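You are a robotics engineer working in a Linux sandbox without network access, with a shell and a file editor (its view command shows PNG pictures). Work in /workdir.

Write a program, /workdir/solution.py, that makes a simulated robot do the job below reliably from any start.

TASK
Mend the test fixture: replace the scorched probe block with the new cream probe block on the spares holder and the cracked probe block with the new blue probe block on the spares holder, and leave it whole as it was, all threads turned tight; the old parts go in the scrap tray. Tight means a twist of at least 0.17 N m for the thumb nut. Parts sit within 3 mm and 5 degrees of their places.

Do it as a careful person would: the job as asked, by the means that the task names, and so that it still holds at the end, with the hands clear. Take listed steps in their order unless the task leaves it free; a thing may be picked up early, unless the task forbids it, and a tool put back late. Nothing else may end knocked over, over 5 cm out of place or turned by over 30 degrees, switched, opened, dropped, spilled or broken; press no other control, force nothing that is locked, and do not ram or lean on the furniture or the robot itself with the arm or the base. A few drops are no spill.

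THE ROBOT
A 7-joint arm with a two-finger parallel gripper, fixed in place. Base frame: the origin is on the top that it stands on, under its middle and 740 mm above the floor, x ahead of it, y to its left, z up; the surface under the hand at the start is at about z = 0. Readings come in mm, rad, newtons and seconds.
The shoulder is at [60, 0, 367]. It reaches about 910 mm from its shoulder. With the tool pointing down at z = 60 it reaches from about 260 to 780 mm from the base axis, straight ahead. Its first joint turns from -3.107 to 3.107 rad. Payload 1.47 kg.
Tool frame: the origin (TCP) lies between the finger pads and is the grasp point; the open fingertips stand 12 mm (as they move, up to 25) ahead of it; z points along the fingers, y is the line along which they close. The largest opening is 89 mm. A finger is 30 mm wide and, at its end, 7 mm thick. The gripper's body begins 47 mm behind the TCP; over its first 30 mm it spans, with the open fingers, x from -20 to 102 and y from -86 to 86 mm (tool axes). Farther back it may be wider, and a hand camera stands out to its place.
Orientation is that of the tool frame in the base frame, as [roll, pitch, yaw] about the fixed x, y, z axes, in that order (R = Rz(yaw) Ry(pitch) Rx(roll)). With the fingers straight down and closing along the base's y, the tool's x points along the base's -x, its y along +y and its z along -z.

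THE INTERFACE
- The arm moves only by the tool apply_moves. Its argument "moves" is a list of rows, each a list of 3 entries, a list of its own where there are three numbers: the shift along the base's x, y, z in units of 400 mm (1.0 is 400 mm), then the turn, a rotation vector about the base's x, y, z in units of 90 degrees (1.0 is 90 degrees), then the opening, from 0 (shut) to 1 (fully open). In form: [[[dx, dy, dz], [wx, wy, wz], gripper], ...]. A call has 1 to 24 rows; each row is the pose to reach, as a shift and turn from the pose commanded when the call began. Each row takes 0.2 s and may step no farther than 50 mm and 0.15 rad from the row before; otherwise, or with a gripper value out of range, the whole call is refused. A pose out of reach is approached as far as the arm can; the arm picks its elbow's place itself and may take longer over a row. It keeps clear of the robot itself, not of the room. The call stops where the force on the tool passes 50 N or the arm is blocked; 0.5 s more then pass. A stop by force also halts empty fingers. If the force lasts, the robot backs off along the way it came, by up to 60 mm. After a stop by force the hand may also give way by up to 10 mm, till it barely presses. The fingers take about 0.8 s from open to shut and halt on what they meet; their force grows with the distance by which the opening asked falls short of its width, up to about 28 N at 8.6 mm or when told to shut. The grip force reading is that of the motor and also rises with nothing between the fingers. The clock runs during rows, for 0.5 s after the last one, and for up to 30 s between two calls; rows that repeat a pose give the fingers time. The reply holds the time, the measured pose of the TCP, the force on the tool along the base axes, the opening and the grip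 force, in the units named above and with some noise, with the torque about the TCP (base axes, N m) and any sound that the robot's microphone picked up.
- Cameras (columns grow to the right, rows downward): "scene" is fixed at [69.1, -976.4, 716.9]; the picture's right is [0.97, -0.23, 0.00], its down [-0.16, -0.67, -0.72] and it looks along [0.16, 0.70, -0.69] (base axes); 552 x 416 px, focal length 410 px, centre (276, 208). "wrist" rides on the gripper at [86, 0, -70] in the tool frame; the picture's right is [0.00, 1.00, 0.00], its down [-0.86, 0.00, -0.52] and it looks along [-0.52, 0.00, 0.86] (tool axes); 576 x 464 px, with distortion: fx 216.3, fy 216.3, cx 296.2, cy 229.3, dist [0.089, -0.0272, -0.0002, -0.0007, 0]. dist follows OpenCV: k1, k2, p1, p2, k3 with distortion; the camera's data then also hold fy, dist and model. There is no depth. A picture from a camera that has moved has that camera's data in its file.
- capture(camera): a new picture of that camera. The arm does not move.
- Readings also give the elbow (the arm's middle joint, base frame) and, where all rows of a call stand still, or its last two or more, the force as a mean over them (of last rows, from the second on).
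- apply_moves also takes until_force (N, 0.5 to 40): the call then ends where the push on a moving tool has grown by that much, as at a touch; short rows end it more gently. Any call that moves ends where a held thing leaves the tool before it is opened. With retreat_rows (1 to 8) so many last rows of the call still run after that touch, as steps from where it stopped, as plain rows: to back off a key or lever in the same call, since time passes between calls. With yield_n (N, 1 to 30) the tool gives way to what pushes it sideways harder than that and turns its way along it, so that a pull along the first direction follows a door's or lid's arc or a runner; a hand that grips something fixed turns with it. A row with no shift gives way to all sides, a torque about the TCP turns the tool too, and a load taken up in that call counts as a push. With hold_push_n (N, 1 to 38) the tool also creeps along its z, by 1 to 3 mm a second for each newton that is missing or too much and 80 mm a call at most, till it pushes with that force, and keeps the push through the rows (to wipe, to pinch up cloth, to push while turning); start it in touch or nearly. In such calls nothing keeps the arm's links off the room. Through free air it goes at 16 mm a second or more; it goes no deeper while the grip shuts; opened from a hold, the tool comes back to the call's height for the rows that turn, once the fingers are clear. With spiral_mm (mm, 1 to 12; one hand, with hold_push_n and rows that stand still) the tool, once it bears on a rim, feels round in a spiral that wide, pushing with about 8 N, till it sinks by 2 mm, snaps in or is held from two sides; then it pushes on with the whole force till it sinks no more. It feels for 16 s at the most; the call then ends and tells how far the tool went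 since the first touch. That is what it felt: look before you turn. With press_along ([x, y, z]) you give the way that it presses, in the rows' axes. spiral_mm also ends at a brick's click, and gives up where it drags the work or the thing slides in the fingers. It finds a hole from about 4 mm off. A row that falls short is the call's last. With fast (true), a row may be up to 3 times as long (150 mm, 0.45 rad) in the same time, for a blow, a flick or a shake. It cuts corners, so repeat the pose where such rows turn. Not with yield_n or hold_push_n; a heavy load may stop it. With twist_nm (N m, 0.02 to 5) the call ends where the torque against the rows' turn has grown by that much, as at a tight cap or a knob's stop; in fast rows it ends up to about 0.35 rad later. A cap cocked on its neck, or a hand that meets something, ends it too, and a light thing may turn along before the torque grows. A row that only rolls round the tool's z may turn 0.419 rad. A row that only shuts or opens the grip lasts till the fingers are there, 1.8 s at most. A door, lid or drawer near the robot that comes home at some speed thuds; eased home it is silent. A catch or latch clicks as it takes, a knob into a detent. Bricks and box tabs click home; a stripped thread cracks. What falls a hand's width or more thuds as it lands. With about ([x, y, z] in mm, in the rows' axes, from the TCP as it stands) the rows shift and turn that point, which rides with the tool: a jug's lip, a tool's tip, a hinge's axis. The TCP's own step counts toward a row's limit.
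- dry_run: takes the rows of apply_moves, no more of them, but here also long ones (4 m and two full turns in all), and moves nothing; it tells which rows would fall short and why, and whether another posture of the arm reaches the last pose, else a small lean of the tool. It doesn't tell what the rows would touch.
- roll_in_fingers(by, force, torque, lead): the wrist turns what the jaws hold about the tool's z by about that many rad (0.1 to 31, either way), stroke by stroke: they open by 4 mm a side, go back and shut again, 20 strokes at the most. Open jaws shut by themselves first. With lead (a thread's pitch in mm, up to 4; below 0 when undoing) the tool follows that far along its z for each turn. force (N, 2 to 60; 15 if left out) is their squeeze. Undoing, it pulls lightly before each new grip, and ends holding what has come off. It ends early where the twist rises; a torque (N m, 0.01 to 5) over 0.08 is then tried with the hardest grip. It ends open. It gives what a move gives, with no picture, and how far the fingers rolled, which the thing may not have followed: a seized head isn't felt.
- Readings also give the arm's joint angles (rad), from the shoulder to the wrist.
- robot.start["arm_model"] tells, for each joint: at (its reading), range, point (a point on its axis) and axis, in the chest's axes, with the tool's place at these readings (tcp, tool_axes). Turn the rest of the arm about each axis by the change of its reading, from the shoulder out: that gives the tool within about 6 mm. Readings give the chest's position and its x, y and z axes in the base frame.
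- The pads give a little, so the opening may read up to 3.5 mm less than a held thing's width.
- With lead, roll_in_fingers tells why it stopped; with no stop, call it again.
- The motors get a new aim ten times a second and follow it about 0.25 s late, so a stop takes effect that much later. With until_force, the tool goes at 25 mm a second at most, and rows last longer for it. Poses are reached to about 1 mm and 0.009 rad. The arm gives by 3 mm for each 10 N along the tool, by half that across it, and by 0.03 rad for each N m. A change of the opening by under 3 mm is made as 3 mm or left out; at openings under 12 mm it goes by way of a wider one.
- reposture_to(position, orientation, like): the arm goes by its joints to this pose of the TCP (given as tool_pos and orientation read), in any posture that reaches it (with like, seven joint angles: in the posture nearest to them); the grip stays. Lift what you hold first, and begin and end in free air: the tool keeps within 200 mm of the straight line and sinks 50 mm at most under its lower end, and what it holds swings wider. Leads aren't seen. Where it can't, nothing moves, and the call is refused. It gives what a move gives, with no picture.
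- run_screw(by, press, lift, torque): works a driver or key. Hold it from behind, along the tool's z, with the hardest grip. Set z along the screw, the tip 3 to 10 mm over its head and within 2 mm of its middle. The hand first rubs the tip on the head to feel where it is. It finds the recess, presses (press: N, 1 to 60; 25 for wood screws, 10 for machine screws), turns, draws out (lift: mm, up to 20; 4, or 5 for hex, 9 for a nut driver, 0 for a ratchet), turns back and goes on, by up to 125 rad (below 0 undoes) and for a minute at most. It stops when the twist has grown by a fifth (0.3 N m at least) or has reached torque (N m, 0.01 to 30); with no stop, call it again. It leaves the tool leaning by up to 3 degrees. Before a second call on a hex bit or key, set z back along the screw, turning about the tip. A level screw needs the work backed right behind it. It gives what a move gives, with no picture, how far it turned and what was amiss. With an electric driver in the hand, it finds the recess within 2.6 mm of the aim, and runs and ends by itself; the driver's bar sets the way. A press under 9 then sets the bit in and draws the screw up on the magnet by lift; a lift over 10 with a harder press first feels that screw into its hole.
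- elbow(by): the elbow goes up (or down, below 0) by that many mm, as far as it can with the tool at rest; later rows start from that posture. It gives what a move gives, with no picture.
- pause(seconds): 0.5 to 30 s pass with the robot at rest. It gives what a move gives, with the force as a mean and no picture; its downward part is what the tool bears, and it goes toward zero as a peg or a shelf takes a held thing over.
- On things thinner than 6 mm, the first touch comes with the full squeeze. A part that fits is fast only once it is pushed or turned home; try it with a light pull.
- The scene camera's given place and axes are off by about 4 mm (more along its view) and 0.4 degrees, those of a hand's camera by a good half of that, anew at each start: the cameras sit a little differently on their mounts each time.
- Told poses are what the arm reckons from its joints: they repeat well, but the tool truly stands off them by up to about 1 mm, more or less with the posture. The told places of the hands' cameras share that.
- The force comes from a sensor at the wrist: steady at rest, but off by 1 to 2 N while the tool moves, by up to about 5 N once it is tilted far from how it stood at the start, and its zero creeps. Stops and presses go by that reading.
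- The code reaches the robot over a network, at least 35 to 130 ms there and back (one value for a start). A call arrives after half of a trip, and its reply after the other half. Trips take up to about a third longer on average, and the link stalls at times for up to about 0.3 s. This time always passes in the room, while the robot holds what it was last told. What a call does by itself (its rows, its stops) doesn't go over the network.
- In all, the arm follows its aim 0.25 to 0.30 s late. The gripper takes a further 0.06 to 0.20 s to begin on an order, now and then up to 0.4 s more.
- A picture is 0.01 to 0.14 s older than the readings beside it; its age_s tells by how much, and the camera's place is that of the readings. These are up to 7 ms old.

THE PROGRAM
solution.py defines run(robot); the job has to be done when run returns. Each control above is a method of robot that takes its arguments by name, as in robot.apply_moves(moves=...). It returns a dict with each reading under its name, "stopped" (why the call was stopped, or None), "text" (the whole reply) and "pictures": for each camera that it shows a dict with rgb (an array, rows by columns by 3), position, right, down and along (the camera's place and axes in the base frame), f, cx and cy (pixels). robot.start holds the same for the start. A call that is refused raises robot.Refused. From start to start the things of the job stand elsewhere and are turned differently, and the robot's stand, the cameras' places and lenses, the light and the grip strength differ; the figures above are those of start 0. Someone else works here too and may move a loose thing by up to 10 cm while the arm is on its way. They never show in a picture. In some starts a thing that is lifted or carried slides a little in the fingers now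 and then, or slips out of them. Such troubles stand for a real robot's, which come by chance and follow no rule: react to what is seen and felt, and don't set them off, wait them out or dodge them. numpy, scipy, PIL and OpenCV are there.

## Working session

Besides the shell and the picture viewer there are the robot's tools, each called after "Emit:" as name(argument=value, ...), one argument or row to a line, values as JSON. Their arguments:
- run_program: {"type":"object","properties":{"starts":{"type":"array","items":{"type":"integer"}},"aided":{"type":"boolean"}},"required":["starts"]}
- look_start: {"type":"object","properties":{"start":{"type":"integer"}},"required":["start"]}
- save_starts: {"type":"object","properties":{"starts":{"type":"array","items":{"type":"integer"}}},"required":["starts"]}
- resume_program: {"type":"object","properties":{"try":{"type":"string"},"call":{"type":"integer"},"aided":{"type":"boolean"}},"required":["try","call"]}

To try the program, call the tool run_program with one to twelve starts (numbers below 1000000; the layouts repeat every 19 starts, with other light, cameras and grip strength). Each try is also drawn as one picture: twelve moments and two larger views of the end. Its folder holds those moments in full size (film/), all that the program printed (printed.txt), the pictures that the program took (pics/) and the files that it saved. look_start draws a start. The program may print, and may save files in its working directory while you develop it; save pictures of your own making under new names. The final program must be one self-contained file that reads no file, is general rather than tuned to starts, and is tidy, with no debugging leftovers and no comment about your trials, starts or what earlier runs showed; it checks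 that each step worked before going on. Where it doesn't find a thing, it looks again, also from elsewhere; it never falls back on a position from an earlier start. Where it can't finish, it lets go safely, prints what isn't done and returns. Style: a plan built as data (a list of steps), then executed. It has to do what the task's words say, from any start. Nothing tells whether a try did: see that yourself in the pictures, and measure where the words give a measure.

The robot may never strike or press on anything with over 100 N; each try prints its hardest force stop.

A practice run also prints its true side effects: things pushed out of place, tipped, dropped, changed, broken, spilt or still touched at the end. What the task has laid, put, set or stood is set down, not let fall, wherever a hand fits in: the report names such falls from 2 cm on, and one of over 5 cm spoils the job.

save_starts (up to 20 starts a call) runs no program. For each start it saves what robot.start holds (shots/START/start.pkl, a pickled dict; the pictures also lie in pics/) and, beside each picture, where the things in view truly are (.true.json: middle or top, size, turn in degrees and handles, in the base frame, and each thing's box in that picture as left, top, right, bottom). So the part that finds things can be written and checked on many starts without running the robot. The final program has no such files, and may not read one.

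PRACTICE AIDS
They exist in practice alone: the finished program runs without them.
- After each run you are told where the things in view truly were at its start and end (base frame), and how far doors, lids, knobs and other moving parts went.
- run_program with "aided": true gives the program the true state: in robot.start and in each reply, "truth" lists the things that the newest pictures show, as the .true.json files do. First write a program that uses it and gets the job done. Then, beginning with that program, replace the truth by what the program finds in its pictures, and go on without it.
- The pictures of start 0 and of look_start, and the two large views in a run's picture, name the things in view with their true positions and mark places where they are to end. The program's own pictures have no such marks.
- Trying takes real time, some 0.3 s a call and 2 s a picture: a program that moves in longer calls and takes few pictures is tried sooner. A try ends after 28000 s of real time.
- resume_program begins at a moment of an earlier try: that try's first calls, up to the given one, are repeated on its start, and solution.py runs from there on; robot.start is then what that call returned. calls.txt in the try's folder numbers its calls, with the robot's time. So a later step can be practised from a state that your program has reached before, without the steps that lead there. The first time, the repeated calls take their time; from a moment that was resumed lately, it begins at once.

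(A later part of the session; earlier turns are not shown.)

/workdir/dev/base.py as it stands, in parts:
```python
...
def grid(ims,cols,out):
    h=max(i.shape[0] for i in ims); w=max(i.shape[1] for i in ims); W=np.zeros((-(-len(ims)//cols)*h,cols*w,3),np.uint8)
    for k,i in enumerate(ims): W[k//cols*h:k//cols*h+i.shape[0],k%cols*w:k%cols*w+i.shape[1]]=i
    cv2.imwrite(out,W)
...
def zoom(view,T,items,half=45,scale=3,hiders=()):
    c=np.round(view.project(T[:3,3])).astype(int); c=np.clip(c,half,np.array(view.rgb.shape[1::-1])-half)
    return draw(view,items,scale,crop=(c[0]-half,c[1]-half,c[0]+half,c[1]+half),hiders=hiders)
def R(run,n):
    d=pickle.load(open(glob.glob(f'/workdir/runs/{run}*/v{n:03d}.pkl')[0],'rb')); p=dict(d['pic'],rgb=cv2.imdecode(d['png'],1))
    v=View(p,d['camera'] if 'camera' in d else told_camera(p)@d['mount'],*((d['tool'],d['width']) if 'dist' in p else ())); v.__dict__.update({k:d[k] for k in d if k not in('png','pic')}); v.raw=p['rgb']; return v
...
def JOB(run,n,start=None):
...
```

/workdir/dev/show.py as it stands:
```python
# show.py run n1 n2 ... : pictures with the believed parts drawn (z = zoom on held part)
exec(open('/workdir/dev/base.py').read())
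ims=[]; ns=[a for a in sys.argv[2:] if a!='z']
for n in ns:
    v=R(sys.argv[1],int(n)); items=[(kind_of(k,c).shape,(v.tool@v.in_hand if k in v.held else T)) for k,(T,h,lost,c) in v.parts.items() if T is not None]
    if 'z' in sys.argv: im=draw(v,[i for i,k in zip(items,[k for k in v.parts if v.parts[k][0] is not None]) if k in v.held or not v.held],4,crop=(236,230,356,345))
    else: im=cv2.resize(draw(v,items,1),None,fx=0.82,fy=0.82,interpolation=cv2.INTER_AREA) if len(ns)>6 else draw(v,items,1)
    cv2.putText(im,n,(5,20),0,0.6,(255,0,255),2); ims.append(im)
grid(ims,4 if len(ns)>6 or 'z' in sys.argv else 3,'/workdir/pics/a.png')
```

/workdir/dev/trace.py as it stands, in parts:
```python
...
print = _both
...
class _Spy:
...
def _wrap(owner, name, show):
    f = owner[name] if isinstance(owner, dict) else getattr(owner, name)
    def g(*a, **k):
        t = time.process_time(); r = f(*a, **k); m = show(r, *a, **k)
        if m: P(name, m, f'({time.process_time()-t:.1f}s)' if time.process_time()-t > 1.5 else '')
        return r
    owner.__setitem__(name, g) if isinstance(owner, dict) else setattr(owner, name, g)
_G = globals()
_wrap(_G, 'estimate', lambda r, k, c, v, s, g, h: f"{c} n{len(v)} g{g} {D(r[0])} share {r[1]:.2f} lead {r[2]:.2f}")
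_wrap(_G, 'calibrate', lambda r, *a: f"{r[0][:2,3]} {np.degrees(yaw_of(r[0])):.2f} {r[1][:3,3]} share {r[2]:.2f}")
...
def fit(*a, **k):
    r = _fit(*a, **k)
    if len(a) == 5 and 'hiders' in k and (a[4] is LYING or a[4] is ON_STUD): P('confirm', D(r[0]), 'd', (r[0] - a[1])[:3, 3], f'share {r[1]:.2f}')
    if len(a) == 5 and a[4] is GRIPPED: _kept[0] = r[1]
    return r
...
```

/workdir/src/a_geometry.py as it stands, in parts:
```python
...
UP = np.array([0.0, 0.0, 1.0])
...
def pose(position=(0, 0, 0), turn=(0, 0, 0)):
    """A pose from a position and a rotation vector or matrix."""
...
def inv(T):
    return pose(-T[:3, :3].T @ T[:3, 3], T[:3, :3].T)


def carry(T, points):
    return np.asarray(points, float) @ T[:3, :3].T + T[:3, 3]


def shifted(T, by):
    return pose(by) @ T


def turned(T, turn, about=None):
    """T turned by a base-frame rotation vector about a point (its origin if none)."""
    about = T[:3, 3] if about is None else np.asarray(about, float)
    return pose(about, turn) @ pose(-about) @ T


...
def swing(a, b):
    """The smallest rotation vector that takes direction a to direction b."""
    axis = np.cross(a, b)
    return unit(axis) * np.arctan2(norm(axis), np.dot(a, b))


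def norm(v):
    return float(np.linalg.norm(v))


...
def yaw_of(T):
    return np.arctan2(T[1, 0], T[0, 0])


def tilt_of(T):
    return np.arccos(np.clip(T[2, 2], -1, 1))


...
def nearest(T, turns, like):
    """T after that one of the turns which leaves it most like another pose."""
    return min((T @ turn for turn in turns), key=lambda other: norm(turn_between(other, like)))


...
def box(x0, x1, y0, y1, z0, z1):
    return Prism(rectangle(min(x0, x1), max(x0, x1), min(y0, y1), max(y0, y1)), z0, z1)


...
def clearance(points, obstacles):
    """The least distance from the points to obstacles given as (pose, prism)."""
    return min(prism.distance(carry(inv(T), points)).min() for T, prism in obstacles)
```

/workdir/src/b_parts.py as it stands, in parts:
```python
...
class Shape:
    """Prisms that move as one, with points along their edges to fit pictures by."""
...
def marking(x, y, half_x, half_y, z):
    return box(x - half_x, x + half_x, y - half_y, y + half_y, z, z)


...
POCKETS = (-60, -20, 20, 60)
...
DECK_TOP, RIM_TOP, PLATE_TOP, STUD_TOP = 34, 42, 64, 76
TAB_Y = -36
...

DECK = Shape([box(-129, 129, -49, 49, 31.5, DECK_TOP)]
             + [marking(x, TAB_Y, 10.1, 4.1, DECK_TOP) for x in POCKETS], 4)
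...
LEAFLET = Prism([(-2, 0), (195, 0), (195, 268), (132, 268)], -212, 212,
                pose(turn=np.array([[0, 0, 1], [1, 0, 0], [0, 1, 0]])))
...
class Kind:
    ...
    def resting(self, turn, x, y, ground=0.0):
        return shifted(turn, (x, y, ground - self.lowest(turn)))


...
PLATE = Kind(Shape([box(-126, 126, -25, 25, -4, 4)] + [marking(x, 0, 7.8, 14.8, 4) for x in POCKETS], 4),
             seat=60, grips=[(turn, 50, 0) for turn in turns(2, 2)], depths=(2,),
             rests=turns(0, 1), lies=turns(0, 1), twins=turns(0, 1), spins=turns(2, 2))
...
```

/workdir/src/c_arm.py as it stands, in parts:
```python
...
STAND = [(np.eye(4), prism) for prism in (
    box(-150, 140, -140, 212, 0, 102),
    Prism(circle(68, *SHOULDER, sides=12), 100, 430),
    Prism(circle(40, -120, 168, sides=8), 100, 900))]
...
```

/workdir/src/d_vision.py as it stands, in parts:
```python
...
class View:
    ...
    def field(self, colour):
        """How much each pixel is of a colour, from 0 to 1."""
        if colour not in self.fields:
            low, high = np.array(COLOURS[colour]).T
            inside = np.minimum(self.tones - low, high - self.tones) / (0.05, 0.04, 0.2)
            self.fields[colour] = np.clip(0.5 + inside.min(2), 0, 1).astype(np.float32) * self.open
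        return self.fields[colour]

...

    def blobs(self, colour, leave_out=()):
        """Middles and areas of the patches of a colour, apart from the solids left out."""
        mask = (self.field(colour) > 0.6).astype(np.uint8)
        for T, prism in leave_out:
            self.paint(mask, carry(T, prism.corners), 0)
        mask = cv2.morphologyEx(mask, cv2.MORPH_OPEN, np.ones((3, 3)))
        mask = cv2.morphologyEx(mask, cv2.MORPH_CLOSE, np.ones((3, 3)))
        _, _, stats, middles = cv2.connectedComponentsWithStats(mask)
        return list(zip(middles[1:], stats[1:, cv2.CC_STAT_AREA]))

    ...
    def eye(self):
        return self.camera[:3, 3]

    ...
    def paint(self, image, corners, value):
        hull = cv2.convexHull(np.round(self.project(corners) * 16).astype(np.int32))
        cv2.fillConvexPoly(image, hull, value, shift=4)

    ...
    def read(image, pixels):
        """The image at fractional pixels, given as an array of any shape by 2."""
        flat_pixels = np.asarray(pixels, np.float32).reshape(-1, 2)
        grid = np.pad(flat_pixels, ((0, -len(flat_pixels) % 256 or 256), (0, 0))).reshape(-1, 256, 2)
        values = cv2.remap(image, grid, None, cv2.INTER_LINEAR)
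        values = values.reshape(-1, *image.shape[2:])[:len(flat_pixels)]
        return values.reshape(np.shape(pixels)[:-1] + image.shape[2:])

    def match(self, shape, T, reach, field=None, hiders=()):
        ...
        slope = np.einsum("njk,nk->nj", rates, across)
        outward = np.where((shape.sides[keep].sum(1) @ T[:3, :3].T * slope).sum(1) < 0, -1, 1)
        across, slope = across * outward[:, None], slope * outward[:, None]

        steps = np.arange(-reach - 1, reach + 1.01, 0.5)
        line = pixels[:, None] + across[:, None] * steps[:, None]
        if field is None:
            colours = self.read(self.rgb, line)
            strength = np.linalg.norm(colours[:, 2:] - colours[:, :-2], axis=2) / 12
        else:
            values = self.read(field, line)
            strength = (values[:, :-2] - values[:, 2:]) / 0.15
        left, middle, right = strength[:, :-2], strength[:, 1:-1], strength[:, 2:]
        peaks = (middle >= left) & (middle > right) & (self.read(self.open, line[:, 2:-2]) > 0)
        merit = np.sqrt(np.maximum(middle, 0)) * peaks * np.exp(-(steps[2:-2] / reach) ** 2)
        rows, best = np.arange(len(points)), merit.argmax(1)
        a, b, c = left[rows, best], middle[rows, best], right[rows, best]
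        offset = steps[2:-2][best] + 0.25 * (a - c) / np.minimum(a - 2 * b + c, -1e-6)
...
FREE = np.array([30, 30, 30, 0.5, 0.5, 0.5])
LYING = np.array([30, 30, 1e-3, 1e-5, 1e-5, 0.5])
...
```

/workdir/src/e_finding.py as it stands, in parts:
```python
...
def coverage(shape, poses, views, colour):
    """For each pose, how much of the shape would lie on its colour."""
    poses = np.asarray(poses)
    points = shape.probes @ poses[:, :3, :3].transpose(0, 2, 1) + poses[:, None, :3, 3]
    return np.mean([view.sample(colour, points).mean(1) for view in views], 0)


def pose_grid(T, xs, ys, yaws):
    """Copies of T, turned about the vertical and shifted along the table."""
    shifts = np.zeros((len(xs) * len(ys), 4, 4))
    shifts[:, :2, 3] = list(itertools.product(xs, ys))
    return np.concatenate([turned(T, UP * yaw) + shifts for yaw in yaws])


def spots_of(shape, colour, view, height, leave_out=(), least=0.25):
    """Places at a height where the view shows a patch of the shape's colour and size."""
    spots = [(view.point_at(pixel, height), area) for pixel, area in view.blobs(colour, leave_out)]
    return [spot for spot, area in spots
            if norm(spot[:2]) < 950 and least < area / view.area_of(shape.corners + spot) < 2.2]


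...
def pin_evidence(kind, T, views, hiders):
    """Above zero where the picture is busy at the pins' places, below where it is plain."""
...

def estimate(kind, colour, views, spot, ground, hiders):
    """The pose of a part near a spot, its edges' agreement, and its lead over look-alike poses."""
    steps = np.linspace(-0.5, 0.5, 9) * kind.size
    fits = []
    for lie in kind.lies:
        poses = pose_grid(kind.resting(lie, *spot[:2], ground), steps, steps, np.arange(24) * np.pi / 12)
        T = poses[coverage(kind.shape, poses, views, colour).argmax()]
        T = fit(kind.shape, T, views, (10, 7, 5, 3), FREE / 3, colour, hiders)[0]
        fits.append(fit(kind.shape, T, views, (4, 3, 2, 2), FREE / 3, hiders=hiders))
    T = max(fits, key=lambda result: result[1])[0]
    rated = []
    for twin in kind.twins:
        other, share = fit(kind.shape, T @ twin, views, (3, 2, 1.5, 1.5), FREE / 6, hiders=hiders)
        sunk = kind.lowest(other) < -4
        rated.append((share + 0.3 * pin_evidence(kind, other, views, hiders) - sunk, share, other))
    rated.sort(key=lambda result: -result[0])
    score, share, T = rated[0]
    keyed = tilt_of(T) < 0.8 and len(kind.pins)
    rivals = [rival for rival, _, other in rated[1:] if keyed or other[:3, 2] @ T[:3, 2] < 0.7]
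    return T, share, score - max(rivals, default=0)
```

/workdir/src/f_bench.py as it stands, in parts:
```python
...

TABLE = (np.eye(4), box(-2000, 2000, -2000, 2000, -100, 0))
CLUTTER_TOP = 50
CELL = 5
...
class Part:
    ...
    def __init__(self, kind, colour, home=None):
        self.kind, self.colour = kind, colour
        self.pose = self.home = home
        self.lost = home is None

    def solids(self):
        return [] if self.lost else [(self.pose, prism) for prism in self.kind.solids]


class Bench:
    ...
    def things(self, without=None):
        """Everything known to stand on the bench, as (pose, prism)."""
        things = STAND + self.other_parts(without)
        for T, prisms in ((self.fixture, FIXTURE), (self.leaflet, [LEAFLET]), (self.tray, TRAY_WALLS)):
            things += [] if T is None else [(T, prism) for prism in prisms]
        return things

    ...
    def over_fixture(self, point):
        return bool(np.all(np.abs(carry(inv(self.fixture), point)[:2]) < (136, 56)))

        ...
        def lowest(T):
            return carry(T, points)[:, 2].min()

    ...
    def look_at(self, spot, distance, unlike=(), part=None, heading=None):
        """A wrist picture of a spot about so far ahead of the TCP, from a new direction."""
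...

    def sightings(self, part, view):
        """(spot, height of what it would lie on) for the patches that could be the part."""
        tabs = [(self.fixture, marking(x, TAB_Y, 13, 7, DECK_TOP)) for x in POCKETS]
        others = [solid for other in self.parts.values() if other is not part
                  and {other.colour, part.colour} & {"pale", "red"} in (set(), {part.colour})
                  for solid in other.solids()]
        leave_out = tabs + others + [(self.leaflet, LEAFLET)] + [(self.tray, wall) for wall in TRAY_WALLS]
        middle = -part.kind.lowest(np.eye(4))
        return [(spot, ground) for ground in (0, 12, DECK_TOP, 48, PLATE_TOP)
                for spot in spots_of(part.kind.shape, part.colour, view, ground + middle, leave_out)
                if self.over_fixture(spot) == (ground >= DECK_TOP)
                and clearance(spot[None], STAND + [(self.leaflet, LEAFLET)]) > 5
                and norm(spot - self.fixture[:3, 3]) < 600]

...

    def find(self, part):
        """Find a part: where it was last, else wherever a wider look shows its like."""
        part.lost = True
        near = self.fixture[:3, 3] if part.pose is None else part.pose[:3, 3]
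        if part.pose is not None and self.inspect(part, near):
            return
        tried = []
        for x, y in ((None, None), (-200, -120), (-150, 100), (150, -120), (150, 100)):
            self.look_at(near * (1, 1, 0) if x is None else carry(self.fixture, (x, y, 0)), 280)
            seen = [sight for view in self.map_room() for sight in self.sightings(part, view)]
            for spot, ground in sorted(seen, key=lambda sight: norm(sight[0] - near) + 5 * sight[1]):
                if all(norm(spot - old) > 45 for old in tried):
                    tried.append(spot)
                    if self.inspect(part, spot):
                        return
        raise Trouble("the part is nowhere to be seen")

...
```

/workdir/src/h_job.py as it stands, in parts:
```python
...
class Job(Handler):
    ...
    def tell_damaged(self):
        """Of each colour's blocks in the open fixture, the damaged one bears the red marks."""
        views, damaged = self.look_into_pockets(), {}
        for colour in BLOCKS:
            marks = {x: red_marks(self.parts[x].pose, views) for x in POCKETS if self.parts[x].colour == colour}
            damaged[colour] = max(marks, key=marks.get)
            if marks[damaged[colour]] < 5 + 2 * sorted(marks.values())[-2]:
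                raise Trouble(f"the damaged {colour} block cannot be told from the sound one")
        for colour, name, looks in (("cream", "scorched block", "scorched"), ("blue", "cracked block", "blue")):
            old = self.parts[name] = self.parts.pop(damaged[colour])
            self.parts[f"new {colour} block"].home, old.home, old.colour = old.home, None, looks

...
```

```bash
cd /workdir && grep -v "set_opening\|feel False\|^\S* \S* route" runs/014_start0/trace.txt | cut -c1-150 | sed -n '1,200p' | awk '/lay the guide plate aside/{f=1} f' | head -90
```

```text
[519 p36] Done: lay the guide plate aside
[530 p38] Done: tell the damaged blocks from the sound ones
[530 p39] find_tray [269.3  -0.3   0. ] yaw 177.5 tilt 0.0 
[534 p40] confirm [-19.7   1.   45. ] yaw 2.0 tilt 0.0 d [ 1.  -0.3  0. ] share 0.65
[542 p41] refit_held d [-0. -0. -0.] [-0. -0.  0.] share 0.38 kept 0.38 at [-20.1   0.5  71. ] yaw 2.1 tilt 0.1 
[552 p43] feel True short [-0.2 -0.1  8.4] F [-0.7, 0.1, 0.4] M [-0.02, -0.1, 0.0] stopped in row 2: the force on the tool changed by 
[556 p43] Trouble (put the scorched block in the scrap tray): the part cannot be made out in the fingers
[557 p43] call pause {'seconds': 1} z 67.8 w 54.0 j [-1.201, 0.342, -0.11, 2.539, 0.148, 0.265, 0.398] None {} 
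[568 p45] estimate scorched n2 g0 [  24.6 -110.3   11. ] yaw -17.4 tilt 1.3 share 0.69 lead 0.11 
[568 p45] estimate scorched n2 g12 [  24.6 -110.3   11. ] yaw -17.4 tilt 1.4 share 0.68 lead 0.11 
[568 p46] find_tray [268.6  -0.4   0. ] yaw 178.5 tilt 0.0 
[575 p47] confirm [  24.8 -109.8   11. ] yaw -16.9 tilt 1.3 d [ 0.4 -0.2 -0. ] share 0.74
[583 p48] refit_held d [ 0.1 -0.   0.1] [-0. -0. -0.] share 0.63 kept 0.63 at [  24.8 -110.3   37.2] yaw -16.9 tilt 1.4 
[587 p49] refit_held d [-0.1 -0.  -0.1] [-0. -0.  0.] share 0.57 kept 0.57 at [268.4  -0.8  64.6] yaw 28.4 tilt 0.4 
[589 p49] find_tray [269.1  -0.1   0. ] yaw -180.0 tilt 0.0 
[591 p50] refit_held d [-0.1 -0.  -0. ] [-0. -0.  0.] share 0.54 kept 0.54 at [268.8  -0.5  55.4] yaw 28.5 tilt 0.3 
[598 p50] feel True short [ 0.1 -1.   5.2] F [-0.5, 0.5, 0.5] M [-0.08, -0.08, 0.01] stopped in row 3: the force on the tool changed by 
[602 p51] confirm [268.8  -0.1  15. ] yaw 28.6 tilt 0.0 d [ 0.3 -0.2  0. ] share 0.78
[602 p51] Done: put the scorched block in the scrap tray
[606 p52] confirm [  83.8 -117.6   11.5] yaw 61.6 tilt 2.0 d [ 0.6 -0.4  0. ] share 0.56
[614 p53] refit_held d [ 0.1 -0.1  0.2] [ 0. -0. -0.] share 0.70 kept 0.70 at [  83.7 -117.7   37.1] yaw 61.6 tilt 2.0 
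[619 p54] refit_held d [-0. -0.  0.] [ 0. -0. -0.] share 0.78 kept 0.78 at [-20.5   0.1  57.4] yaw 0.0 tilt 0.1 
[624 p54] feel True short [ 0.4 -0.3  3.8] F [-0.7, 0.6, 1.2] M [-0.04, -0.05, 0.0] stopped in row 4: the force on the tool changed by 
[627 p55] confirm [-19.5   0.2  45. ] yaw -0.4 tilt 0.0 d [ 0.2 -0.5 -0. ] share 0.79
[627 p55] Done: fit the new cream block
[627 p56] find_tray [268.7  -0.2   0. ] yaw 177.9 tilt 0.0 
[633 p57] confirm [20.1 -0.1 45. ] yaw 0.1 tilt 0.0 d [-0.1 -0.1 -0. ] share 0.84
[641 p58] refit_held d [ 0.1 -0.1  0.1] [-0.  0. -0.] share 0.58 kept 0.58 at [19.6  0.  70.6] yaw 0.1 tilt 0.1 
[649 p59] refit_held d [0. 0. 0.] [-0.  0.  0.] share 0.59 kept 0.59 at [237.8 -18.9  65. ] yaw -152.0 tilt 0.2 
[650 p59] find_tray [279.3  18.7   0. ] yaw 90.2 tilt 0.0 
[655 p60] refit_held d [-0.1 -0.1 -0. ] [-0.  0. -0.] share 0.63 kept 0.63 at [259.3  49.   65.2] yaw -59.8 tilt 0.0 
[656 p60] find_tray [280.   11.9   0. ] yaw 89.8 tilt 0.0 
[659 p61] refit_held d [-0.  0. -0.] [0. 0. 0.] share 0.63 kept 0.63 at [259.8  41.9  64.5] yaw -60.2 tilt 0.1 
[660 p61] find_tray [280.   12.1   0. ] yaw 89.9 tilt 0.0 
[663 p62] refit_held d [0.1 0.  0. ] [0. 0. 0.] share 0.63 kept 0.63 at [260.4  42.3  54.5] yaw -60.2 tilt 0.1 
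[666 p62] feel True short [ 0.2 -0.2 35.7] F [-0.5, 0.1, 0.5] M [-0.08, -0.09, 0.0] stopped in row 7: the force on the tool changed by 
[666 p62] Trouble (put the cracked block in the scrap tray): the part met something before it was down
[668 p62] call pause {'seconds': 1} z 76.0 w 22.1 j [-1.306, 0.981, 0.161, 1.311, -0.175, 0.867, -0.054] None {} 
[672 p63] refit_held d [-0.  -0.  -0.1] [0. 0. 0.] share 0.60 kept 0.60 at [260.   42.1  65.2] yaw -60.2 tilt 0.1 
[673 p63] find_tray [280.1  12.    0. ] yaw 89.9 tilt 0.0 
[676 p64] refit_held d [0. 0. 0.] [0. 0. 0.] share 0.65 kept 0.65 at [260.2  42.3  55. ] yaw -60.2 tilt 0.1 
[679 p64] feel True short [ 0.   0.2 35.9] F [-0.3, 0.1, 0.1] M [-0.04, -0.07, 0.01] stopped in row 6: the force on the tool changed by 
[679 p64] Trouble (put the cracked block in the scrap tray): the part met something before it was down
[681 p64] call pause {'seconds': 1} z 76.0 w 22.1 j [-1.3, 0.977, 0.152, 1.312, -0.164, 0.866, -0.059] None {} 
[686 p65] refit_held d [-0.  -0.1 -0. ] [ 0.  0. -0.] share 0.66 kept 0.66 at [300.  -17.8  65.6] yaw -60.1 tilt 0.3 
[687 p65] find_tray [267.7  -0.4   0. ] yaw 0.2 tilt 0.0 
[692 p66] refit_held d [0.1 0.1 0. ] [0. 0. 0.] share 0.67 kept 0.67 at [297.9  19.6  64.9] yaw -149.4 tilt 0.2 
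[693 p66] find_tray [269.7   0.1   0. ] yaw 0.1 tilt 0.0 
[696 p67] refit_held d [ 0. -0.  0.] [-0.  0.  0.] share 0.64 kept 0.64 at [298.   19.4  55. ] yaw -150.0 tilt 0.2 
[696 p67] Trouble (put the cracked block in the scrap tray): the part has slid too far in the fingers
[698 p67] call pause {'seconds': 1} z 85.3 w 22.1 j [-1.169, 1.073, -0.131, 1.101, 0.143, 0.977, 1.3] None {} 
[708 p68] refit_held d [-0.1  0.  -0. ] [0. 0. 0.] share 0.66 kept 0.66 at [300.1  19.6  64.7] yaw 30.1 tilt 0.2 
[709 p68] find_tray [270.8  -3.9   0. ] yaw 0.1 tilt 0.0 
[712 p69] refit_held d [-0. -0.  0.] [-0.  0. -0.] share 0.68 kept 0.68 at [240.5 -23.9  64.5] yaw 30.2 tilt 0.1 
[713 p69] find_tray [270.9   0.2   0. ] yaw 0.1 tilt 0.0 
[716 p70] refit_held d [-0. -0.  0.] [-0.  0.  0.] share 0.70 kept 0.70 at [240.5 -19.7  65.1] yaw 30.1 tilt 0.1 
[717 p70] find_tray [270.7   0.2   0. ] yaw -0.0 tilt 0.0 
[720 p71] refit_held d [-0.  0.  0.] [-0.  0.  0.] share 0.66 kept 0.66 at [240.9 -19.1  54.8] yaw 30.1 tilt 0.2 
[727 p71] feel True short [ 0.3 -0.4  4.7] F [-0.8, 0.2, 0.2] M [-0.09, -0.17, 0.01] stopped in row 3: the force on the tool changed by 
[730 p72] confirm [241.  -19.3  15. ] yaw 30.1 tilt 0.0 d [ 0.6 -0.1  0. ] share 0.68
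[730 p72] Done: put the cracked block in the scrap tray
[742 p72] call elbow {'by': 200} z 222.6 w 54.0 j [0.159, -0.819, 0.049, 3.011, 0.04, 0.937, -1.609] None {} 
[744 p73] confirm [-394.4   19.5   11.3] yaw -167.5 tilt 0.5 d [-0.4  0.1  0. ] share 0.93
[752 p74] refit_held d [ 0.1 -0.   0.1] [ 0. -0.  0.] share 0.78 kept 0.78 at [-394.4   19.    37.1] yaw -167.5 tilt 0.5 
[762 p75] refit_held d [ 0.1 -0.   0.1] [0. 0. 0.] share 0.72 kept 0.72 at [20.   0.4 58. ] yaw 0.2 tilt 0.3 
[770 p76] confirm [20.5  0.1 45. ] yaw -0.8 tilt 0.0 d [ 0.1 -0.5  0. ] share 0.77
[770 p76] Done: fit the new blue block
[781 p78] confirm [-59.8  -0.4  45. ] yaw 1.0 tilt 0.0 d [-0.4 -0.2  0. ] share 0.77
[781 p78] confirm [59.9 -0.2 45. ] yaw -0.6 tilt 0.0 d [-0.2  0.1 -0. ] share 0.82
[781 p78] confirm [-19.7  -0.1  45. ] yaw 0.8 tilt 0.0 d [-0.3  0.2  0. ] share 0.83
[781 p78] confirm [20.  0. 45.] yaw -1.0 tilt 0.0 d [-0.1  0.5  0. ] share 0.91
[781 p78] Done: check that all blocks sit in their pockets
[786 p79] confirm [  68.1 -245.6    4. ] yaw 0.1 tilt 0.0 d [-0.5  2.   0. ] share 0.03
[786 p79] Trouble (put the guide plate back): the part is not where it was expected
[788 p79] call pause {'seconds': 1} z 59.7 w 59.9 j [-1.567, 0.438, -0.091, 2.402, 0.133, 0.307, -0.202] None {} 
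[798 p81] estimate pale n2 g12 [  63.1 -377.1   12.1] yaw -134.7 tilt 6.1 share 0.07 lead -0.93 
[798 p81] estimate pale n2 g0 [  54.6 -322.5    5.5] yaw -178.6 tilt 8.6 share 0.60 lead 0.60 
[806 p82] estimate pale n3 g12 [  41.5 -390.2   11.3] yaw -135.1 tilt 3.9 share 0.06 lead 0.06 
[806 p82] estimate pale n3 g0 [  54.6 -322.2    5.9] yaw 1.3 tilt 8.7 share 0.59 lead 0.59 
[810 p83] estimate pale n3 g12 [  43.2 -392.3   13.6] yaw -135.8 tilt 2.3 share 0.05 lead 0.05 
[810 p83] estimate pale n3 g0 [  54.5 -321.5    3.2] yaw 1.3 tilt 0.4 share 0.88 lead 0.88 
[810 p85] Trouble (put the guide plate back): no grip suits the part
[812 p85] call pause {'seconds': 1} z 154.7 w 88.8 j [-1.557, 0.48, -0.272, 1.906, 0.152, 1.075, 0.714] None {} 
[812 p87] Trouble (put the guide plate back): no grip suits the part
[814 p87] call pause {'seconds': 1} z 154.7 w 88.8 j [-1.557, 0.48, -0.272, 1.906, 0.152, 1.075, 0.714] None {} 
[814 p89] Trouble (put the guide plate back): no grip suits the part
[816 p89] call pause {'seconds': 1} z 154.7 w 88.8 j [-1.557, 0.48, -0.272, 1.906, 0.152, 1.075, 0.714] None {} 
[816 p91] Trouble (put the guide plate back): no grip suits the part
[818 p91] call pause {'seconds': 1} z 154.7 w 88.8 j [-1.557, 0.48, -0.272, 1.906, 0.152, 1.075, 0.714] None {} 
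[818 p93] Trouble (put the guide plate back): no grip suits the part
```

```bash
cd /workdir && grep -v "set_opening\|feel False\|^\S* \S* route" runs/014_start3/trace.txt | cut -c1-170 | awk '/lay the second thumb nut aside/{f=1} f' | head -50
```

```text
[468 p29] Done: lay the second thumb nut aside
[473 p32] confirm [-0.3  0.2 60. ] yaw -0.0 tilt 0.0 d [-0.3  0.2  0. ] share 0.92
[481 p33] refit_held d [ 0.1 -0.1 -0.3] [ 0. -0. -0.] share 0.81 kept 0.81 at [-0.6  0.4 85.7] yaw -0.0 tilt 0.1 
[484 p34] refit_held d [ 0.1  0.  -0.1] [-0. -0. -0.] share 0.85 kept 0.85 at [  80.4 -144.8   24.1] yaw 0.0 tilt 0.2 
[487 p34] feel True short [ 0.1 -0.5 20. ] F [0.1, -0.4, -2.2] M [0.04, 0.02, -0.01] stopped in row 5: the force on the tool changed by 
[487 p34] Trouble (lay the guide plate aside): the part met something before it was down
[489 p34] call pause {'seconds': 1} z 40.3 w 50.0 j [0.29, 0.548, 0.068, 2.286, -0.124, 0.309, 0.469] None {} 
[494 p37] refit_held d [ 0.  0. -0.] [0. 0. 0.] share 0.83 kept 0.83 at [ -39.1 -234.6   24.4] yaw -0.0 tilt 0.3 
[498 p37] feel True short [0.4 0.1 6. ] F [0.2, -0.1, -1.5] M [-0.03, 0.11, 0.01] stopped in row 12: the force on the tool changed b 
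[502 p38] confirm [ -39.5 -234.     4. ] yaw -0.1 tilt 0.0 d [0.1 0.5 0. ] share 0.93
[502 p38] Done: lay the guide plate aside
[512 p40] Done: tell the damaged blocks from the sound ones
[512 p41] find_tray [269.5  -1.7  -0. ] yaw 0.7 tilt 0.0 
[516 p42] confirm [-19.7  -0.5  45. ] yaw -1.4 tilt 0.0 d [ 0.4 -0.5  0. ] share 0.68
[524 p42] Trouble (put the scorched block in the scrap tray): the part left the fingers
[526 p42] call pause {'seconds': 1} z 93.7 w 33.6 j [0.634, 0.38, 0.124, 2.337, -0.103, 0.433, 0.866] None {} 
[547 p45] estimate scorched n3 g34 [-32.1   6.8  47.1] yaw -74.3 tilt 9.6 share 0.43 lead 0.03 
[547 p45] estimate scorched n3 g48 [-37.1  -5.6  59.2] yaw -75.1 tilt 12.7 share 0.36 lead 0.02 
[547 p45] estimate scorched n3 g64 [-40.5  -2.5  79.3] yaw 87.1 tilt 62.7 share 0.37 lead 0.01 
[568 p49] call elbow {'by': 200} z 101.7 w 88.7 j [0.236, 0.428, 0.452, 2.279, -0.379, 0.506, -1.609] None {} 
[575 p51] estimate scorched n2 g34 [-36.5  -1.6  54.9] yaw 90.3 tilt 47.2 share 0.38 lead 0.02 
[575 p51] estimate scorched n2 g48 [-20.8   0.8  59.5] yaw 162.2 tilt 23.8 share 0.47 lead 0.01 
[575 p51] estimate scorched n2 g64 [-25.8   2.9  76. ] yaw 168.1 tilt 68.8 share 0.43 lead 0.02 
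[581 p52] estimate scorched n3 g34 [-39.4  -1.8  55.5] yaw 87.5 tilt 10.4 share 0.36 lead 0.01 
[581 p52] estimate scorched n3 g48 [-33.5  -0.4  66. ] yaw -104.0 tilt 66.2 share 0.36 lead 0.04 
[581 p52] estimate scorched n3 g64 [-27.7   3.4  75.1] yaw -178.7 tilt 74.3 share 0.38 lead 0.00 
[594 p52] call elbow {'by': 200} z 108.8 w 88.7 j [0.323, 0.358, 0.29, 2.47, -0.848, 0.049, -2.22] None {} 
[595 p53] estimate scorched n3 g34 [-20.3   0.1  50.7] yaw -22.2 tilt 54.5 share 0.69 lead 0.05 
[595 p53] estimate scorched n3 g48 [-37.9  -6.9  59.9] yaw 89.1 tilt 15.9 share 0.39 lead 0.02 
[595 p53] estimate scorched n3 g64 [-31.   -7.4  78.3] yaw 101.1 tilt 11.4 share 0.30 lead 0.00 
[631 p57] call elbow {'by': 200} z 212.0 w 88.7 j [-1.335, -1.002, 0.719, 3.007, 0.675, 1.107, 1.922] None {} 
[632 p57] follow {} it ended elsewhere at [-177.7 -452.3  198.7] yaw 179.0 tilt 179.8 w 88.7 
[632 p57] Trouble (put the scorched block in the scrap tray): a move did not arrive: it ended elsewhere
[633 p57] call pause {'seconds': 1} z 198.8 w 88.7 j [-1.328, -0.962, 0.752, 3.028, 0.71, 1.045, 1.918] None {} 
[634 p57] call elbow {'by': 200} z 198.6 w 88.7 j [-1.29, -0.934, 0.71, 3.032, 0.667, 1.019, 1.95] None {} 
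[647 p57] call elbow {'by': 200} z 106.4 w 88.7 j [0.318, 0.38, 0.403, 2.321, -0.3, 0.49, -1.635] None {} 
[654 p59] estimate scorched n2 g34 [-29.   -4.4  53. ] yaw 177.5 tilt 76.5 share 0.33 lead 0.03 
[654 p59] estimate scorched n2 g48 [-26.8   2.6  70. ] yaw 160.2 tilt 81.7 share 0.38 lead 0.01 
[654 p59] estimate scorched n2 g64 [-25.8  11.5  83.2] yaw -95.4 tilt 92.2 share 0.40 lead 0.00 
[660 p60] estimate scorched n3 g34 [-30.1  -5.4  56.6] yaw -89.8 tilt 79.4 share 0.33 lead 0.03 
[660 p60] estimate scorched n3 g48 [-35.7   1.4  65.1] yaw 87.3 tilt 21.4 share 0.36 lead 0.02 
[660 p60] estimate scorched n3 g64 [-35.9  -0.9  74.9] yaw -71.6 tilt 5.8 share 0.31 lead 0.00 
[688 p67] estimate scorched n3 g34 [-40.4  -5.5  53.9] yaw 77.9 tilt 3.2 share 0.43 lead 0.06 
[688 p67] estimate scorched n3 g48 [-34.6   2.3  67.5] yaw 88.7 tilt 27.8 share 0.36 lead 0.01 
[688 p67] estimate scorched n3 g64 [-28.8   3.3  71.3] yaw 160.8 tilt 78.2 share 0.34 lead 0.03 
[697 p68] estimate scorched n3 g34 [-20.4  -0.1  50.2] yaw -24.5 tilt 57.3 share 0.76 lead 0.05 
[697 p68] estimate scorched n3 g48 [-37.5  -4.4  63.4] yaw -94.5 tilt 39.0 share 0.37 lead 0.00 
[697 p68] estimate scorched n3 g64 [-53.6   1.   74.9] yaw -89.9 tilt 39.4 share 0.41 lead 0.03 
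[709 p69] estimate scorched n3 g34 [-38.9  -3.6  57. ] yaw -88.6 tilt 10.5 share 0.35 lead 0.01 
[709 p69] estimate scorched n3 g48 [-23.4   1.7  59. ] yaw -25.2 tilt 7.3 share 0.33 lead 0.01 
```

```bash
cd /workdir && python dev/show.py 014_start3 42 43 44 45 53 68 && cp pics/a.png pics/b.png && python dev/show.py 014_start0 z 41 48 49 53 54 58 59 74
```

```text
(no output)
```

View /workdir/pics/b.png

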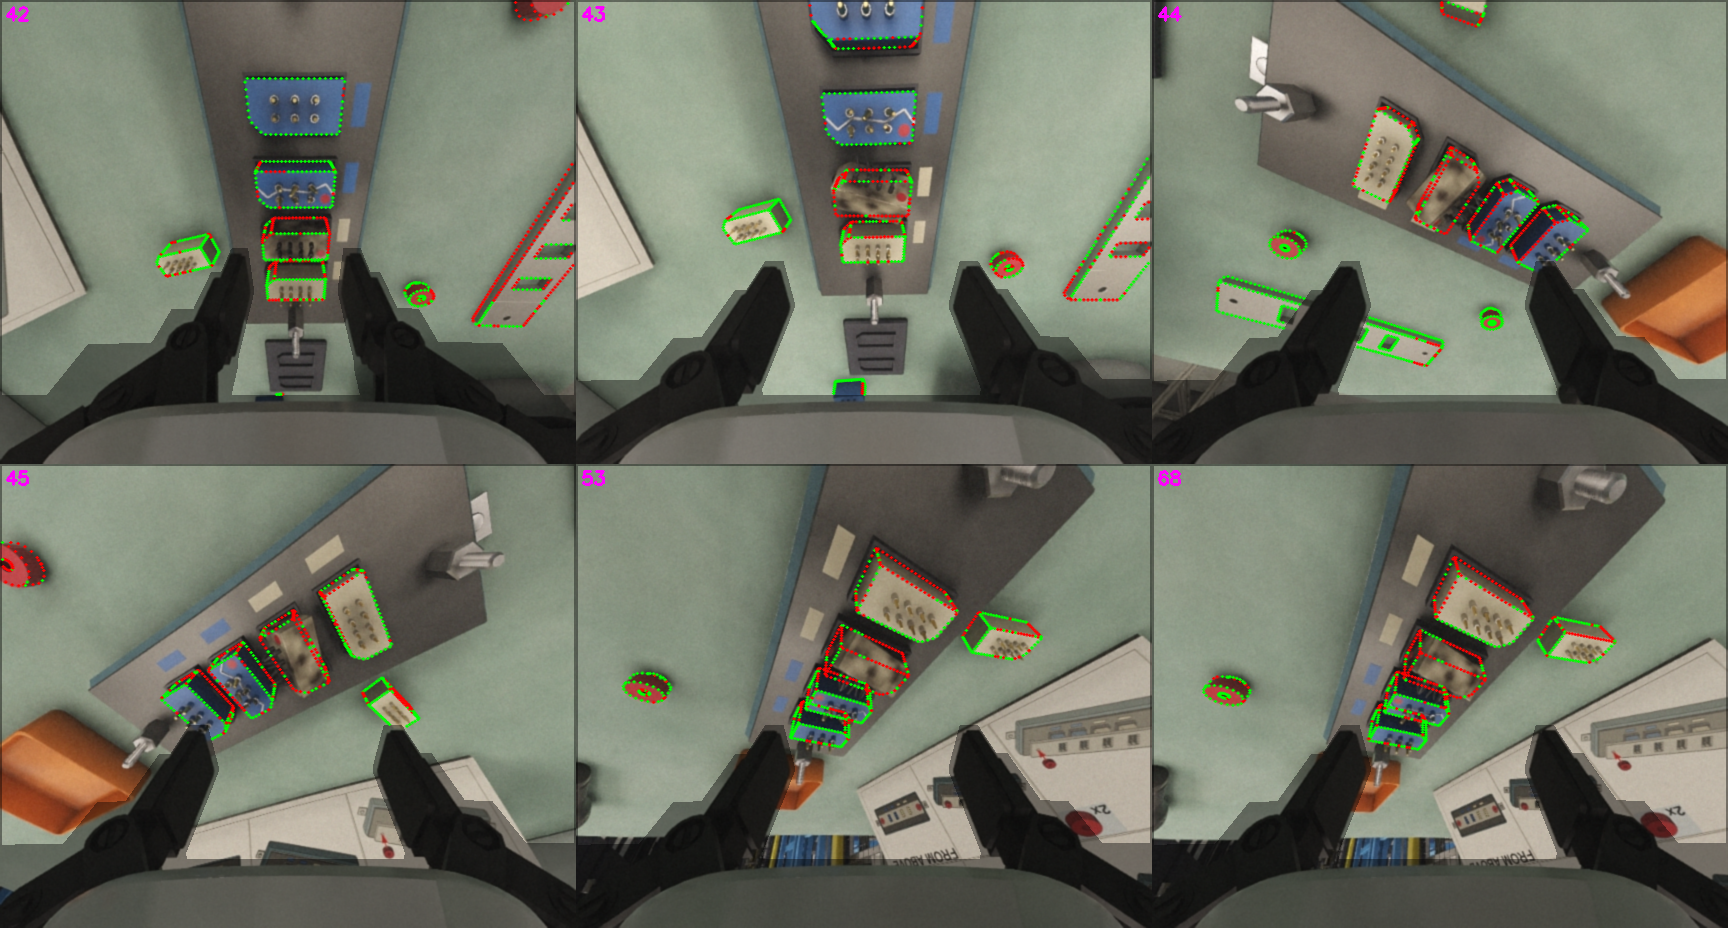

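View /workdir/pics/a.png

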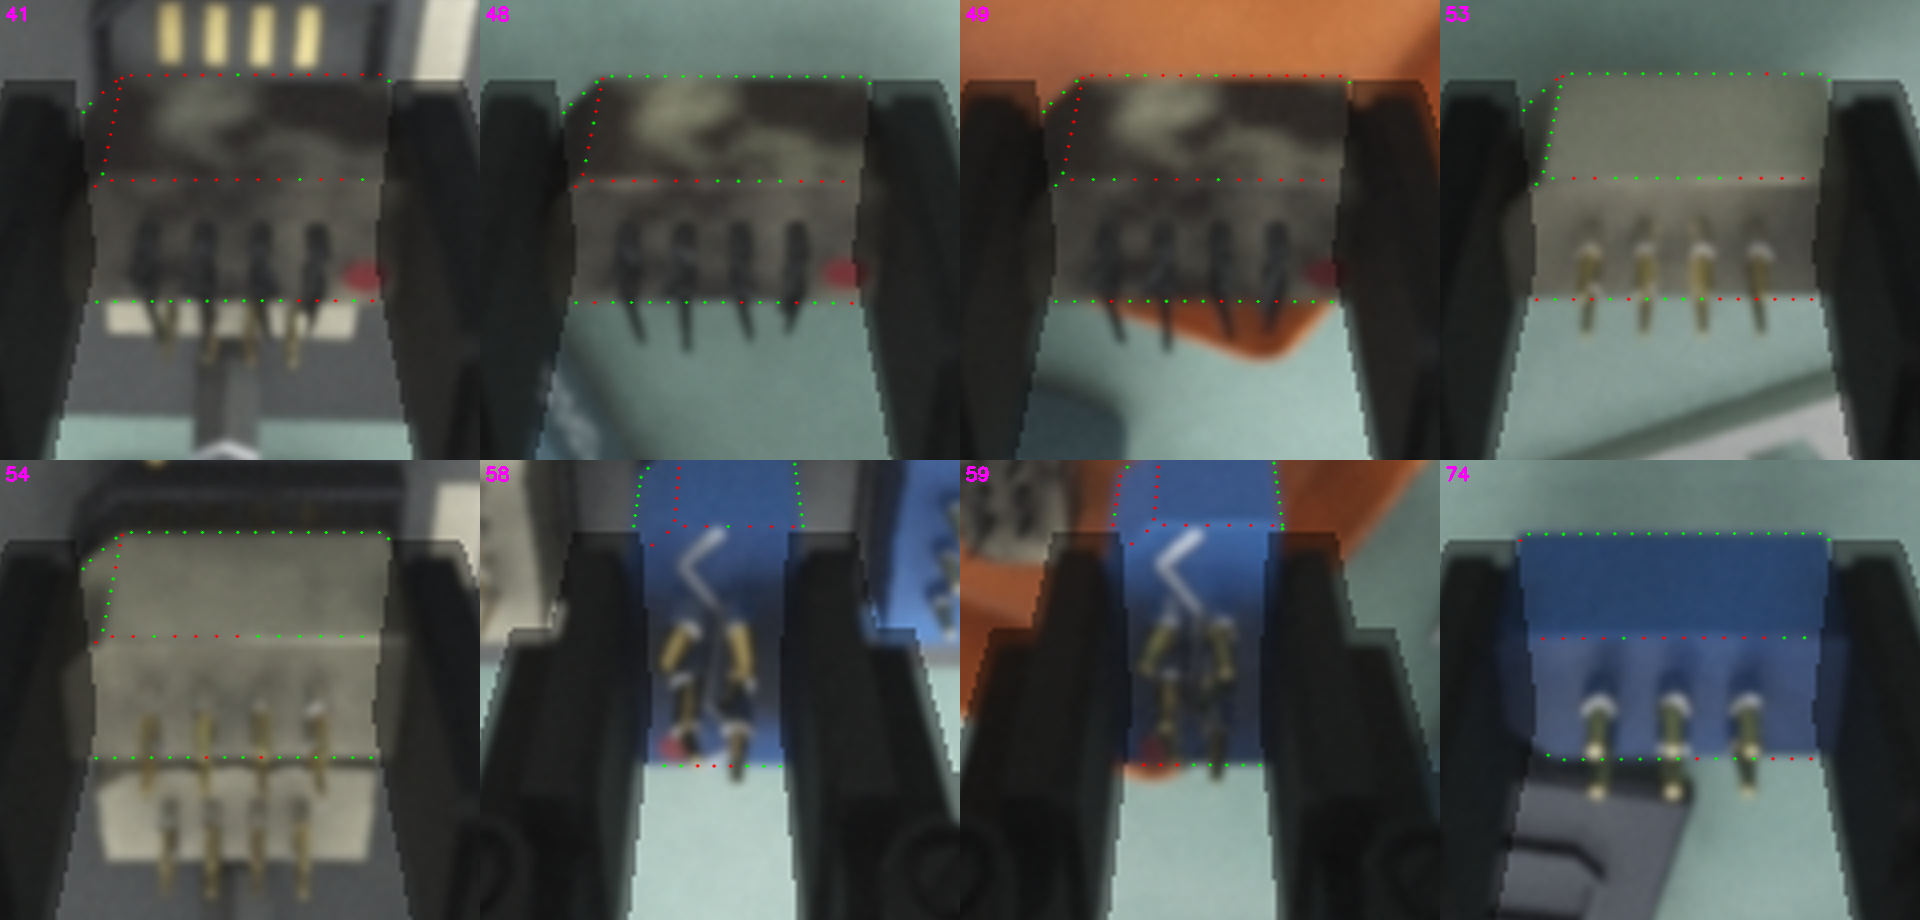

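```bash
cd /workdir && cat > dev/ed.py <<'E'
def sub(f,a,b,n=1):
    f='/workdir/'+f; s=open(f).read(); assert s.count(a)>=1,(f,a); s=s.replace(a,b) if n==0 else s.replace(a,b,n); open(f,'w').write(s)
def between(f,a,b,new):
    f='/workdir/'+f; s=open(f).read(); i=s.index(a); j=s.index(b,i) if b else len(s); open(f,'w').write(s[:i]+new+s[j:])
A,B,C,D,E,F,G,H=['src/'+x+'.py' for x in 'a_geometry b_parts c_arm d_vision e_finding f_bench g_handling h_job'.split()]
E
python - <<'E'
exec(open('dev/ed.py').read())
sub(D,'''            strength = np.linalg.norm(colours[:, 2:] - colours[:, :-2], axis=2) / 12
''','''            strength = (np.linalg.norm(colours[:, 2:] - colours[:, :-2], axis=2)
                        / (4 + 0.06 * colours[:, 1:-1].mean(2)))
''')
sub(D,'''    def blobs(self, colour, leave_out=()):
        """Middles and areas of the patches of a colour, apart from the solids left out."""
        mask = (self.field(colour) > 0.6).astype(np.uint8)
        for T, prism in leave_out:
            self.paint(mask, carry(T, prism.corners), 0)
''','''    def without(self, solids):
        """The same view with the images of some solids masked out."""
        view = copy.copy(self)
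        view.open, view.fields = self.open.copy(), {}
        for T, prism in solids:
            self.paint(view.open, carry(T, prism.corners), 0)
        return view

    def blobs(self, colour):
        """Middles and areas of the patches of a colour."""
        mask = (self.field(colour) > 0.6).astype(np.uint8)
''')
sub(E,'height, leave_out=(), least=0.25)','height)')
sub(E,'view.blobs(colour, leave_out)','view.blobs(colour)')
sub(E,'and least < area','and 0.2 < area')
between(E,'def estimate',None,'''class Search:
    """Looks for the pose of a part that may lie in any way, in a few views of it."""

    def __init__(self, kind, colour, views, look_alikes, things, chance):
        self.kind, self.colour, self.views, self.things, self.chance = kind, colour, views, things, chance
        self.masked = [view.without(look_alikes) for view in views]

    def best_covering(self, poses, count):
        return poses[np.argsort(-coverage(self.kind.shape, poses, self.masked, self.colour))[:count]]

    def lying_at(self, spot, ground):
        """For each way of lying on the ground, the likeliest pose near a spot."""
        steps, yaws = np.linspace(-0.5, 0.5, 9) * self.kind.size, np.arange(24) * np.pi / 12
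        return [self.best_covering(pose_grid(self.kind.resting(lie, *spot[:2], ground), steps, steps, yaws), 1)[0]
                for lie in self.kind.lies]

    def sunk(self, T, points):
        """A penalty for points of the part that would be deep in other things."""
        return max(0, -3 - clearance(carry(T, points), self.things + [TABLE])) / 20

    def refined(self, seed):
        """(score, share of agreeing edges, pose) for the best fit near a seed."""
        shape = self.kind.shape
        T = fit(shape, seed, self.masked, (10, 7, 5, 3), FREE / 3, self.colour, self.things)[0]
        T, share = fit(shape, T, self.views, (4, 3, 2, 2), FREE / 3, hiders=self.things)
        return share + 0.5 * coverage(shape, [T], self.masked, self.colour)[0] - self.sunk(T, shape.skin), share, T

    def outline(self, seeds):
        """The best fit from the seeds; while it is poor, the better ones are jostled and fitted again."""
        results = sorted(map(self.refined, seeds), key=lambda result: -result[0])
        spread = np.repeat((6, 12 / self.kind.size), 3)
        for _ in range(4):
            if results[0][1] > 0.8:
                break
            for _, _, T in results[:4]:
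                jostled = np.array([shifted(turned(T, step[3:]), step[:3])
                                    for step in spread * self.chance.normal(size=(150, 6))])
                results += map(self.refined, self.best_covering(jostled, 5))
            results.sort(key=lambda result: -result[0])
        return results[0][2]

    def settled(self, T):
        """The pose laid flat on the mat if it nearly is so."""
        axis = T[:3, np.abs(T[2, :3]).argmax()]
        lean = swing(axis * np.sign(axis[2]), UP)
        level = turned(T, lean)
        if norm(lean) * self.kind.size > 2 or abs(self.kind.lowest(level)) > 2.5:
            return T
        level = self.kind.resting(level, 0, 0)
        return fit(self.kind.shape, level, self.views, (3, 2, 1.5), LYING, hiders=self.things)[0]

    def result(self, seeds):
        """The pose, the share of edges that agree, and its lead over poses that look alike."""
        kind, T, rated = self.kind, self.outline(seeds), []
        for twin in kind.twins:
            other, share = fit(kind.shape, T @ twin, self.views, (3, 2, 1.5, 1.5), FREE / 6, hiders=self.things)
            pins = pin_evidence(kind, other, self.views, self.things)
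            rated.append((share + 0.3 * pins - self.sunk(other, kind.skin), share, other))
        rated.sort(key=lambda result: -result[0])
        score, share, T = rated[0]
        keyed = tilt_of(T) < 0.8 and len(kind.pins)
        rivals = [rival for rival, _, other in rated[1:] if keyed or other[:3, 2] @ T[:3, 2] < 0.7]
        return self.settled(T), share, score - max(rivals, default=0)


''')
sub(F,'''TABLE = (np.eye(4), box(-2000, 2000, -2000, 2000, -100, 0))
''','')
sub(B,'''DECK = Shape(''','''TABLE = (np.eye(4), box(-2000, 2000, -2000, 2000, -100, 0))
DECK = Shape(''')
between(F,'    def sightings','    def find(','''    def look_alikes(self, part):
        """The known solids that a picture might take for the part."""
        tabs = [(self.fixture, marking(x, TAB_Y, 13, 7, DECK_TOP)) for x in POCKETS]
        others = [solid for other in self.parts.values() if other is not part
                  and (other.kind is part.kind or PLATE in (other.kind, part.kind)) for solid in other.solids()]
        return tabs + others + [(self.leaflet, LEAFLET)]

    def sightings(self, part, view):
        """(spot, height of what it would lie on) for the patches that could be the part."""
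        view, middle = view.without(self.look_alikes(part)), -part.kind.lowest(np.eye(4))
        return [(spot, ground) for ground in (0, 12, DECK_TOP, 48, PLATE_TOP)
                for spot in spots_of(part.kind.shape, part.colour, view, ground + middle)
                if self.over_fixture(spot) == (ground >= DECK_TOP)
                and clearance(spot[None], STAND + [(self.leaflet, LEAFLET)]) > 5
                and norm(spot - self.fixture[:3, 3]) < 600]

    def inspect(self, part, spot):
        """Look at a spot from several sides till the part's pose there is beyond doubt."""
        views, guesses, misses = [], [], 0
        for _ in range(7):
            view = self.look_at(spot, 35 + 0.8 * part.kind.size, views[-3:], part)
            seen = sorted(self.sightings(part, view), key=lambda sight: norm(sight[0] - spot))
            if not seen or norm(seen[0][0] - spot) > 150:
                misses += 1
                if misses == 2:
                    return False
            elif norm(seen[0][0] - spot) > 30 + part.kind.size / 2:
                spot, views, guesses = seen[0][0], [], []
                continue
            elif views:
                search = Search(part.kind, part.colour, views[-3:] + [view], self.look_alikes(part),
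                                self.things(part), self.chance)
                T, share, lead = search.result(guesses + [seed for sight in seen if norm(sight[0] - seen[0][0]) < 45
                                                          for seed in search.lying_at(*sight)])
                if share > 0.6 and (lead > 0.06 or part.damaged):
                    last = T if part.pose is None else part.pose
                    part.pose, part.lost = nearest(T, part.kind.spins, last), False
                    return True
                spot, guesses = seen[0][0], guesses + [T]
            views.append(view)
        return False

''')
sub(F,'''        self.lost = home is None
''','''        self.lost = home is None
        self.damaged = False
''')
sub(H,'''old.home, old.colour = old.home, None, looks''','''old.home = old.home, None
            old.damaged, old.colour = True, looks''')
sub('dev/trace.py','''_wrap(_G, 'estimate', lambda r, k, c, v, s, g, h: f"{c} n{len(v)} g{g} {D''','''_wrap(Search, 'result', lambda r, s, seeds: f"{s.colour} n{len(s.views)} s{len(seeds)} {D''')
E
cat > dev/t13.py <<'E'
# search on traced views: t13 run part n1,n2 n3,n4,...
exec(open('/workdir/dev/base.py').read())
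run=sys.argv[1]; ims=[]
for grp in sys.argv[3:]:
    ns=list(map(int,grp.split(','))); j,v=JOB(run,ns[-1]); p=j.parts[sys.argv[2]]; p.lost=True; vs=[R(run,n) for n in ns]; t=time.time()
    spot=p.pose[:3,3] if p.pose is not None else carry(v.tool,(35,0,56))
    seen=sorted(j.sightings(p,v),key=lambda s:norm(s[0]-spot))
    if not seen: print(ns,'unseen'); continue
    s=Search(p.kind,p.colour,vs,j.look_alikes(p),j.things(p),j.chance)
    T,sh,lead=s.result([x for g in seen if norm(g[0]-seen[0][0])<45 for x in s.lying_at(*g)]); U=inv(j.fixture)@T
    print(ns,U[:3,3],'yaw %.0f tilt %.0f share %.2f lead %.2f  %.1fs'%(np.degrees(yaw_of(U)),np.degrees(tilt_of(U)),sh,lead,time.time()-t),flush=True)
    ims+=[zoom(w,T,[(p.kind.shape,T)],half=int(25+p.kind.size*1.2),scale=3 if p.kind is not PLATE else 1,hiders=j.things(p)) for w in vs]
grid(ims,6,'/workdir/pics/a.png')
E
python dev/t13.py 014_start3 "scorched block" 43,44 43,44,45 44,45 50,51 50,51,52 51,52,53 58,59 58,59,60 65,66,67 66,67,68
```

```text
[43, 44] unseen
[43, 44, 45] [-20.29   0.2   50.4 ] yaw -10 tilt 36 share 0.66 lead 0.01  4.2s
[44, 45] [-19.78   0.27  49.26] yaw -11 tilt 37 share 0.68 lead 0.05  2.8s
[50, 51] [-20.3    0.3   50.64] yaw -25 tilt 58 share 0.77 lead 0.01  2.8s
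[50, 51, 52] [-20.25   0.24  50.52] yaw -24 tilt 58 share 0.75 lead 0.02  4.2s
[51, 52, 53] [-20.29  -0.09  51.24] yaw -22 tilt 54 share 0.75 lead 0.04  4.5s
[58, 59] [-20.46  -0.03  50.36] yaw 169 tilt 33 share 0.76 lead 0.01  3.0s
[58, 59, 60] [-20.37   0.01  50.08] yaw -23 tilt 58 share 0.77 lead 0.01  4.4s
[65, 66, 67] [-20.35   0.18  50.24] yaw -24 tilt 57 share 0.76 lead 0.02  4.4s
[66, 67, 68] [-20.46   0.11  50.35] yaw -23 tilt 57 share 0.81 lead 0.04  1.1s
```

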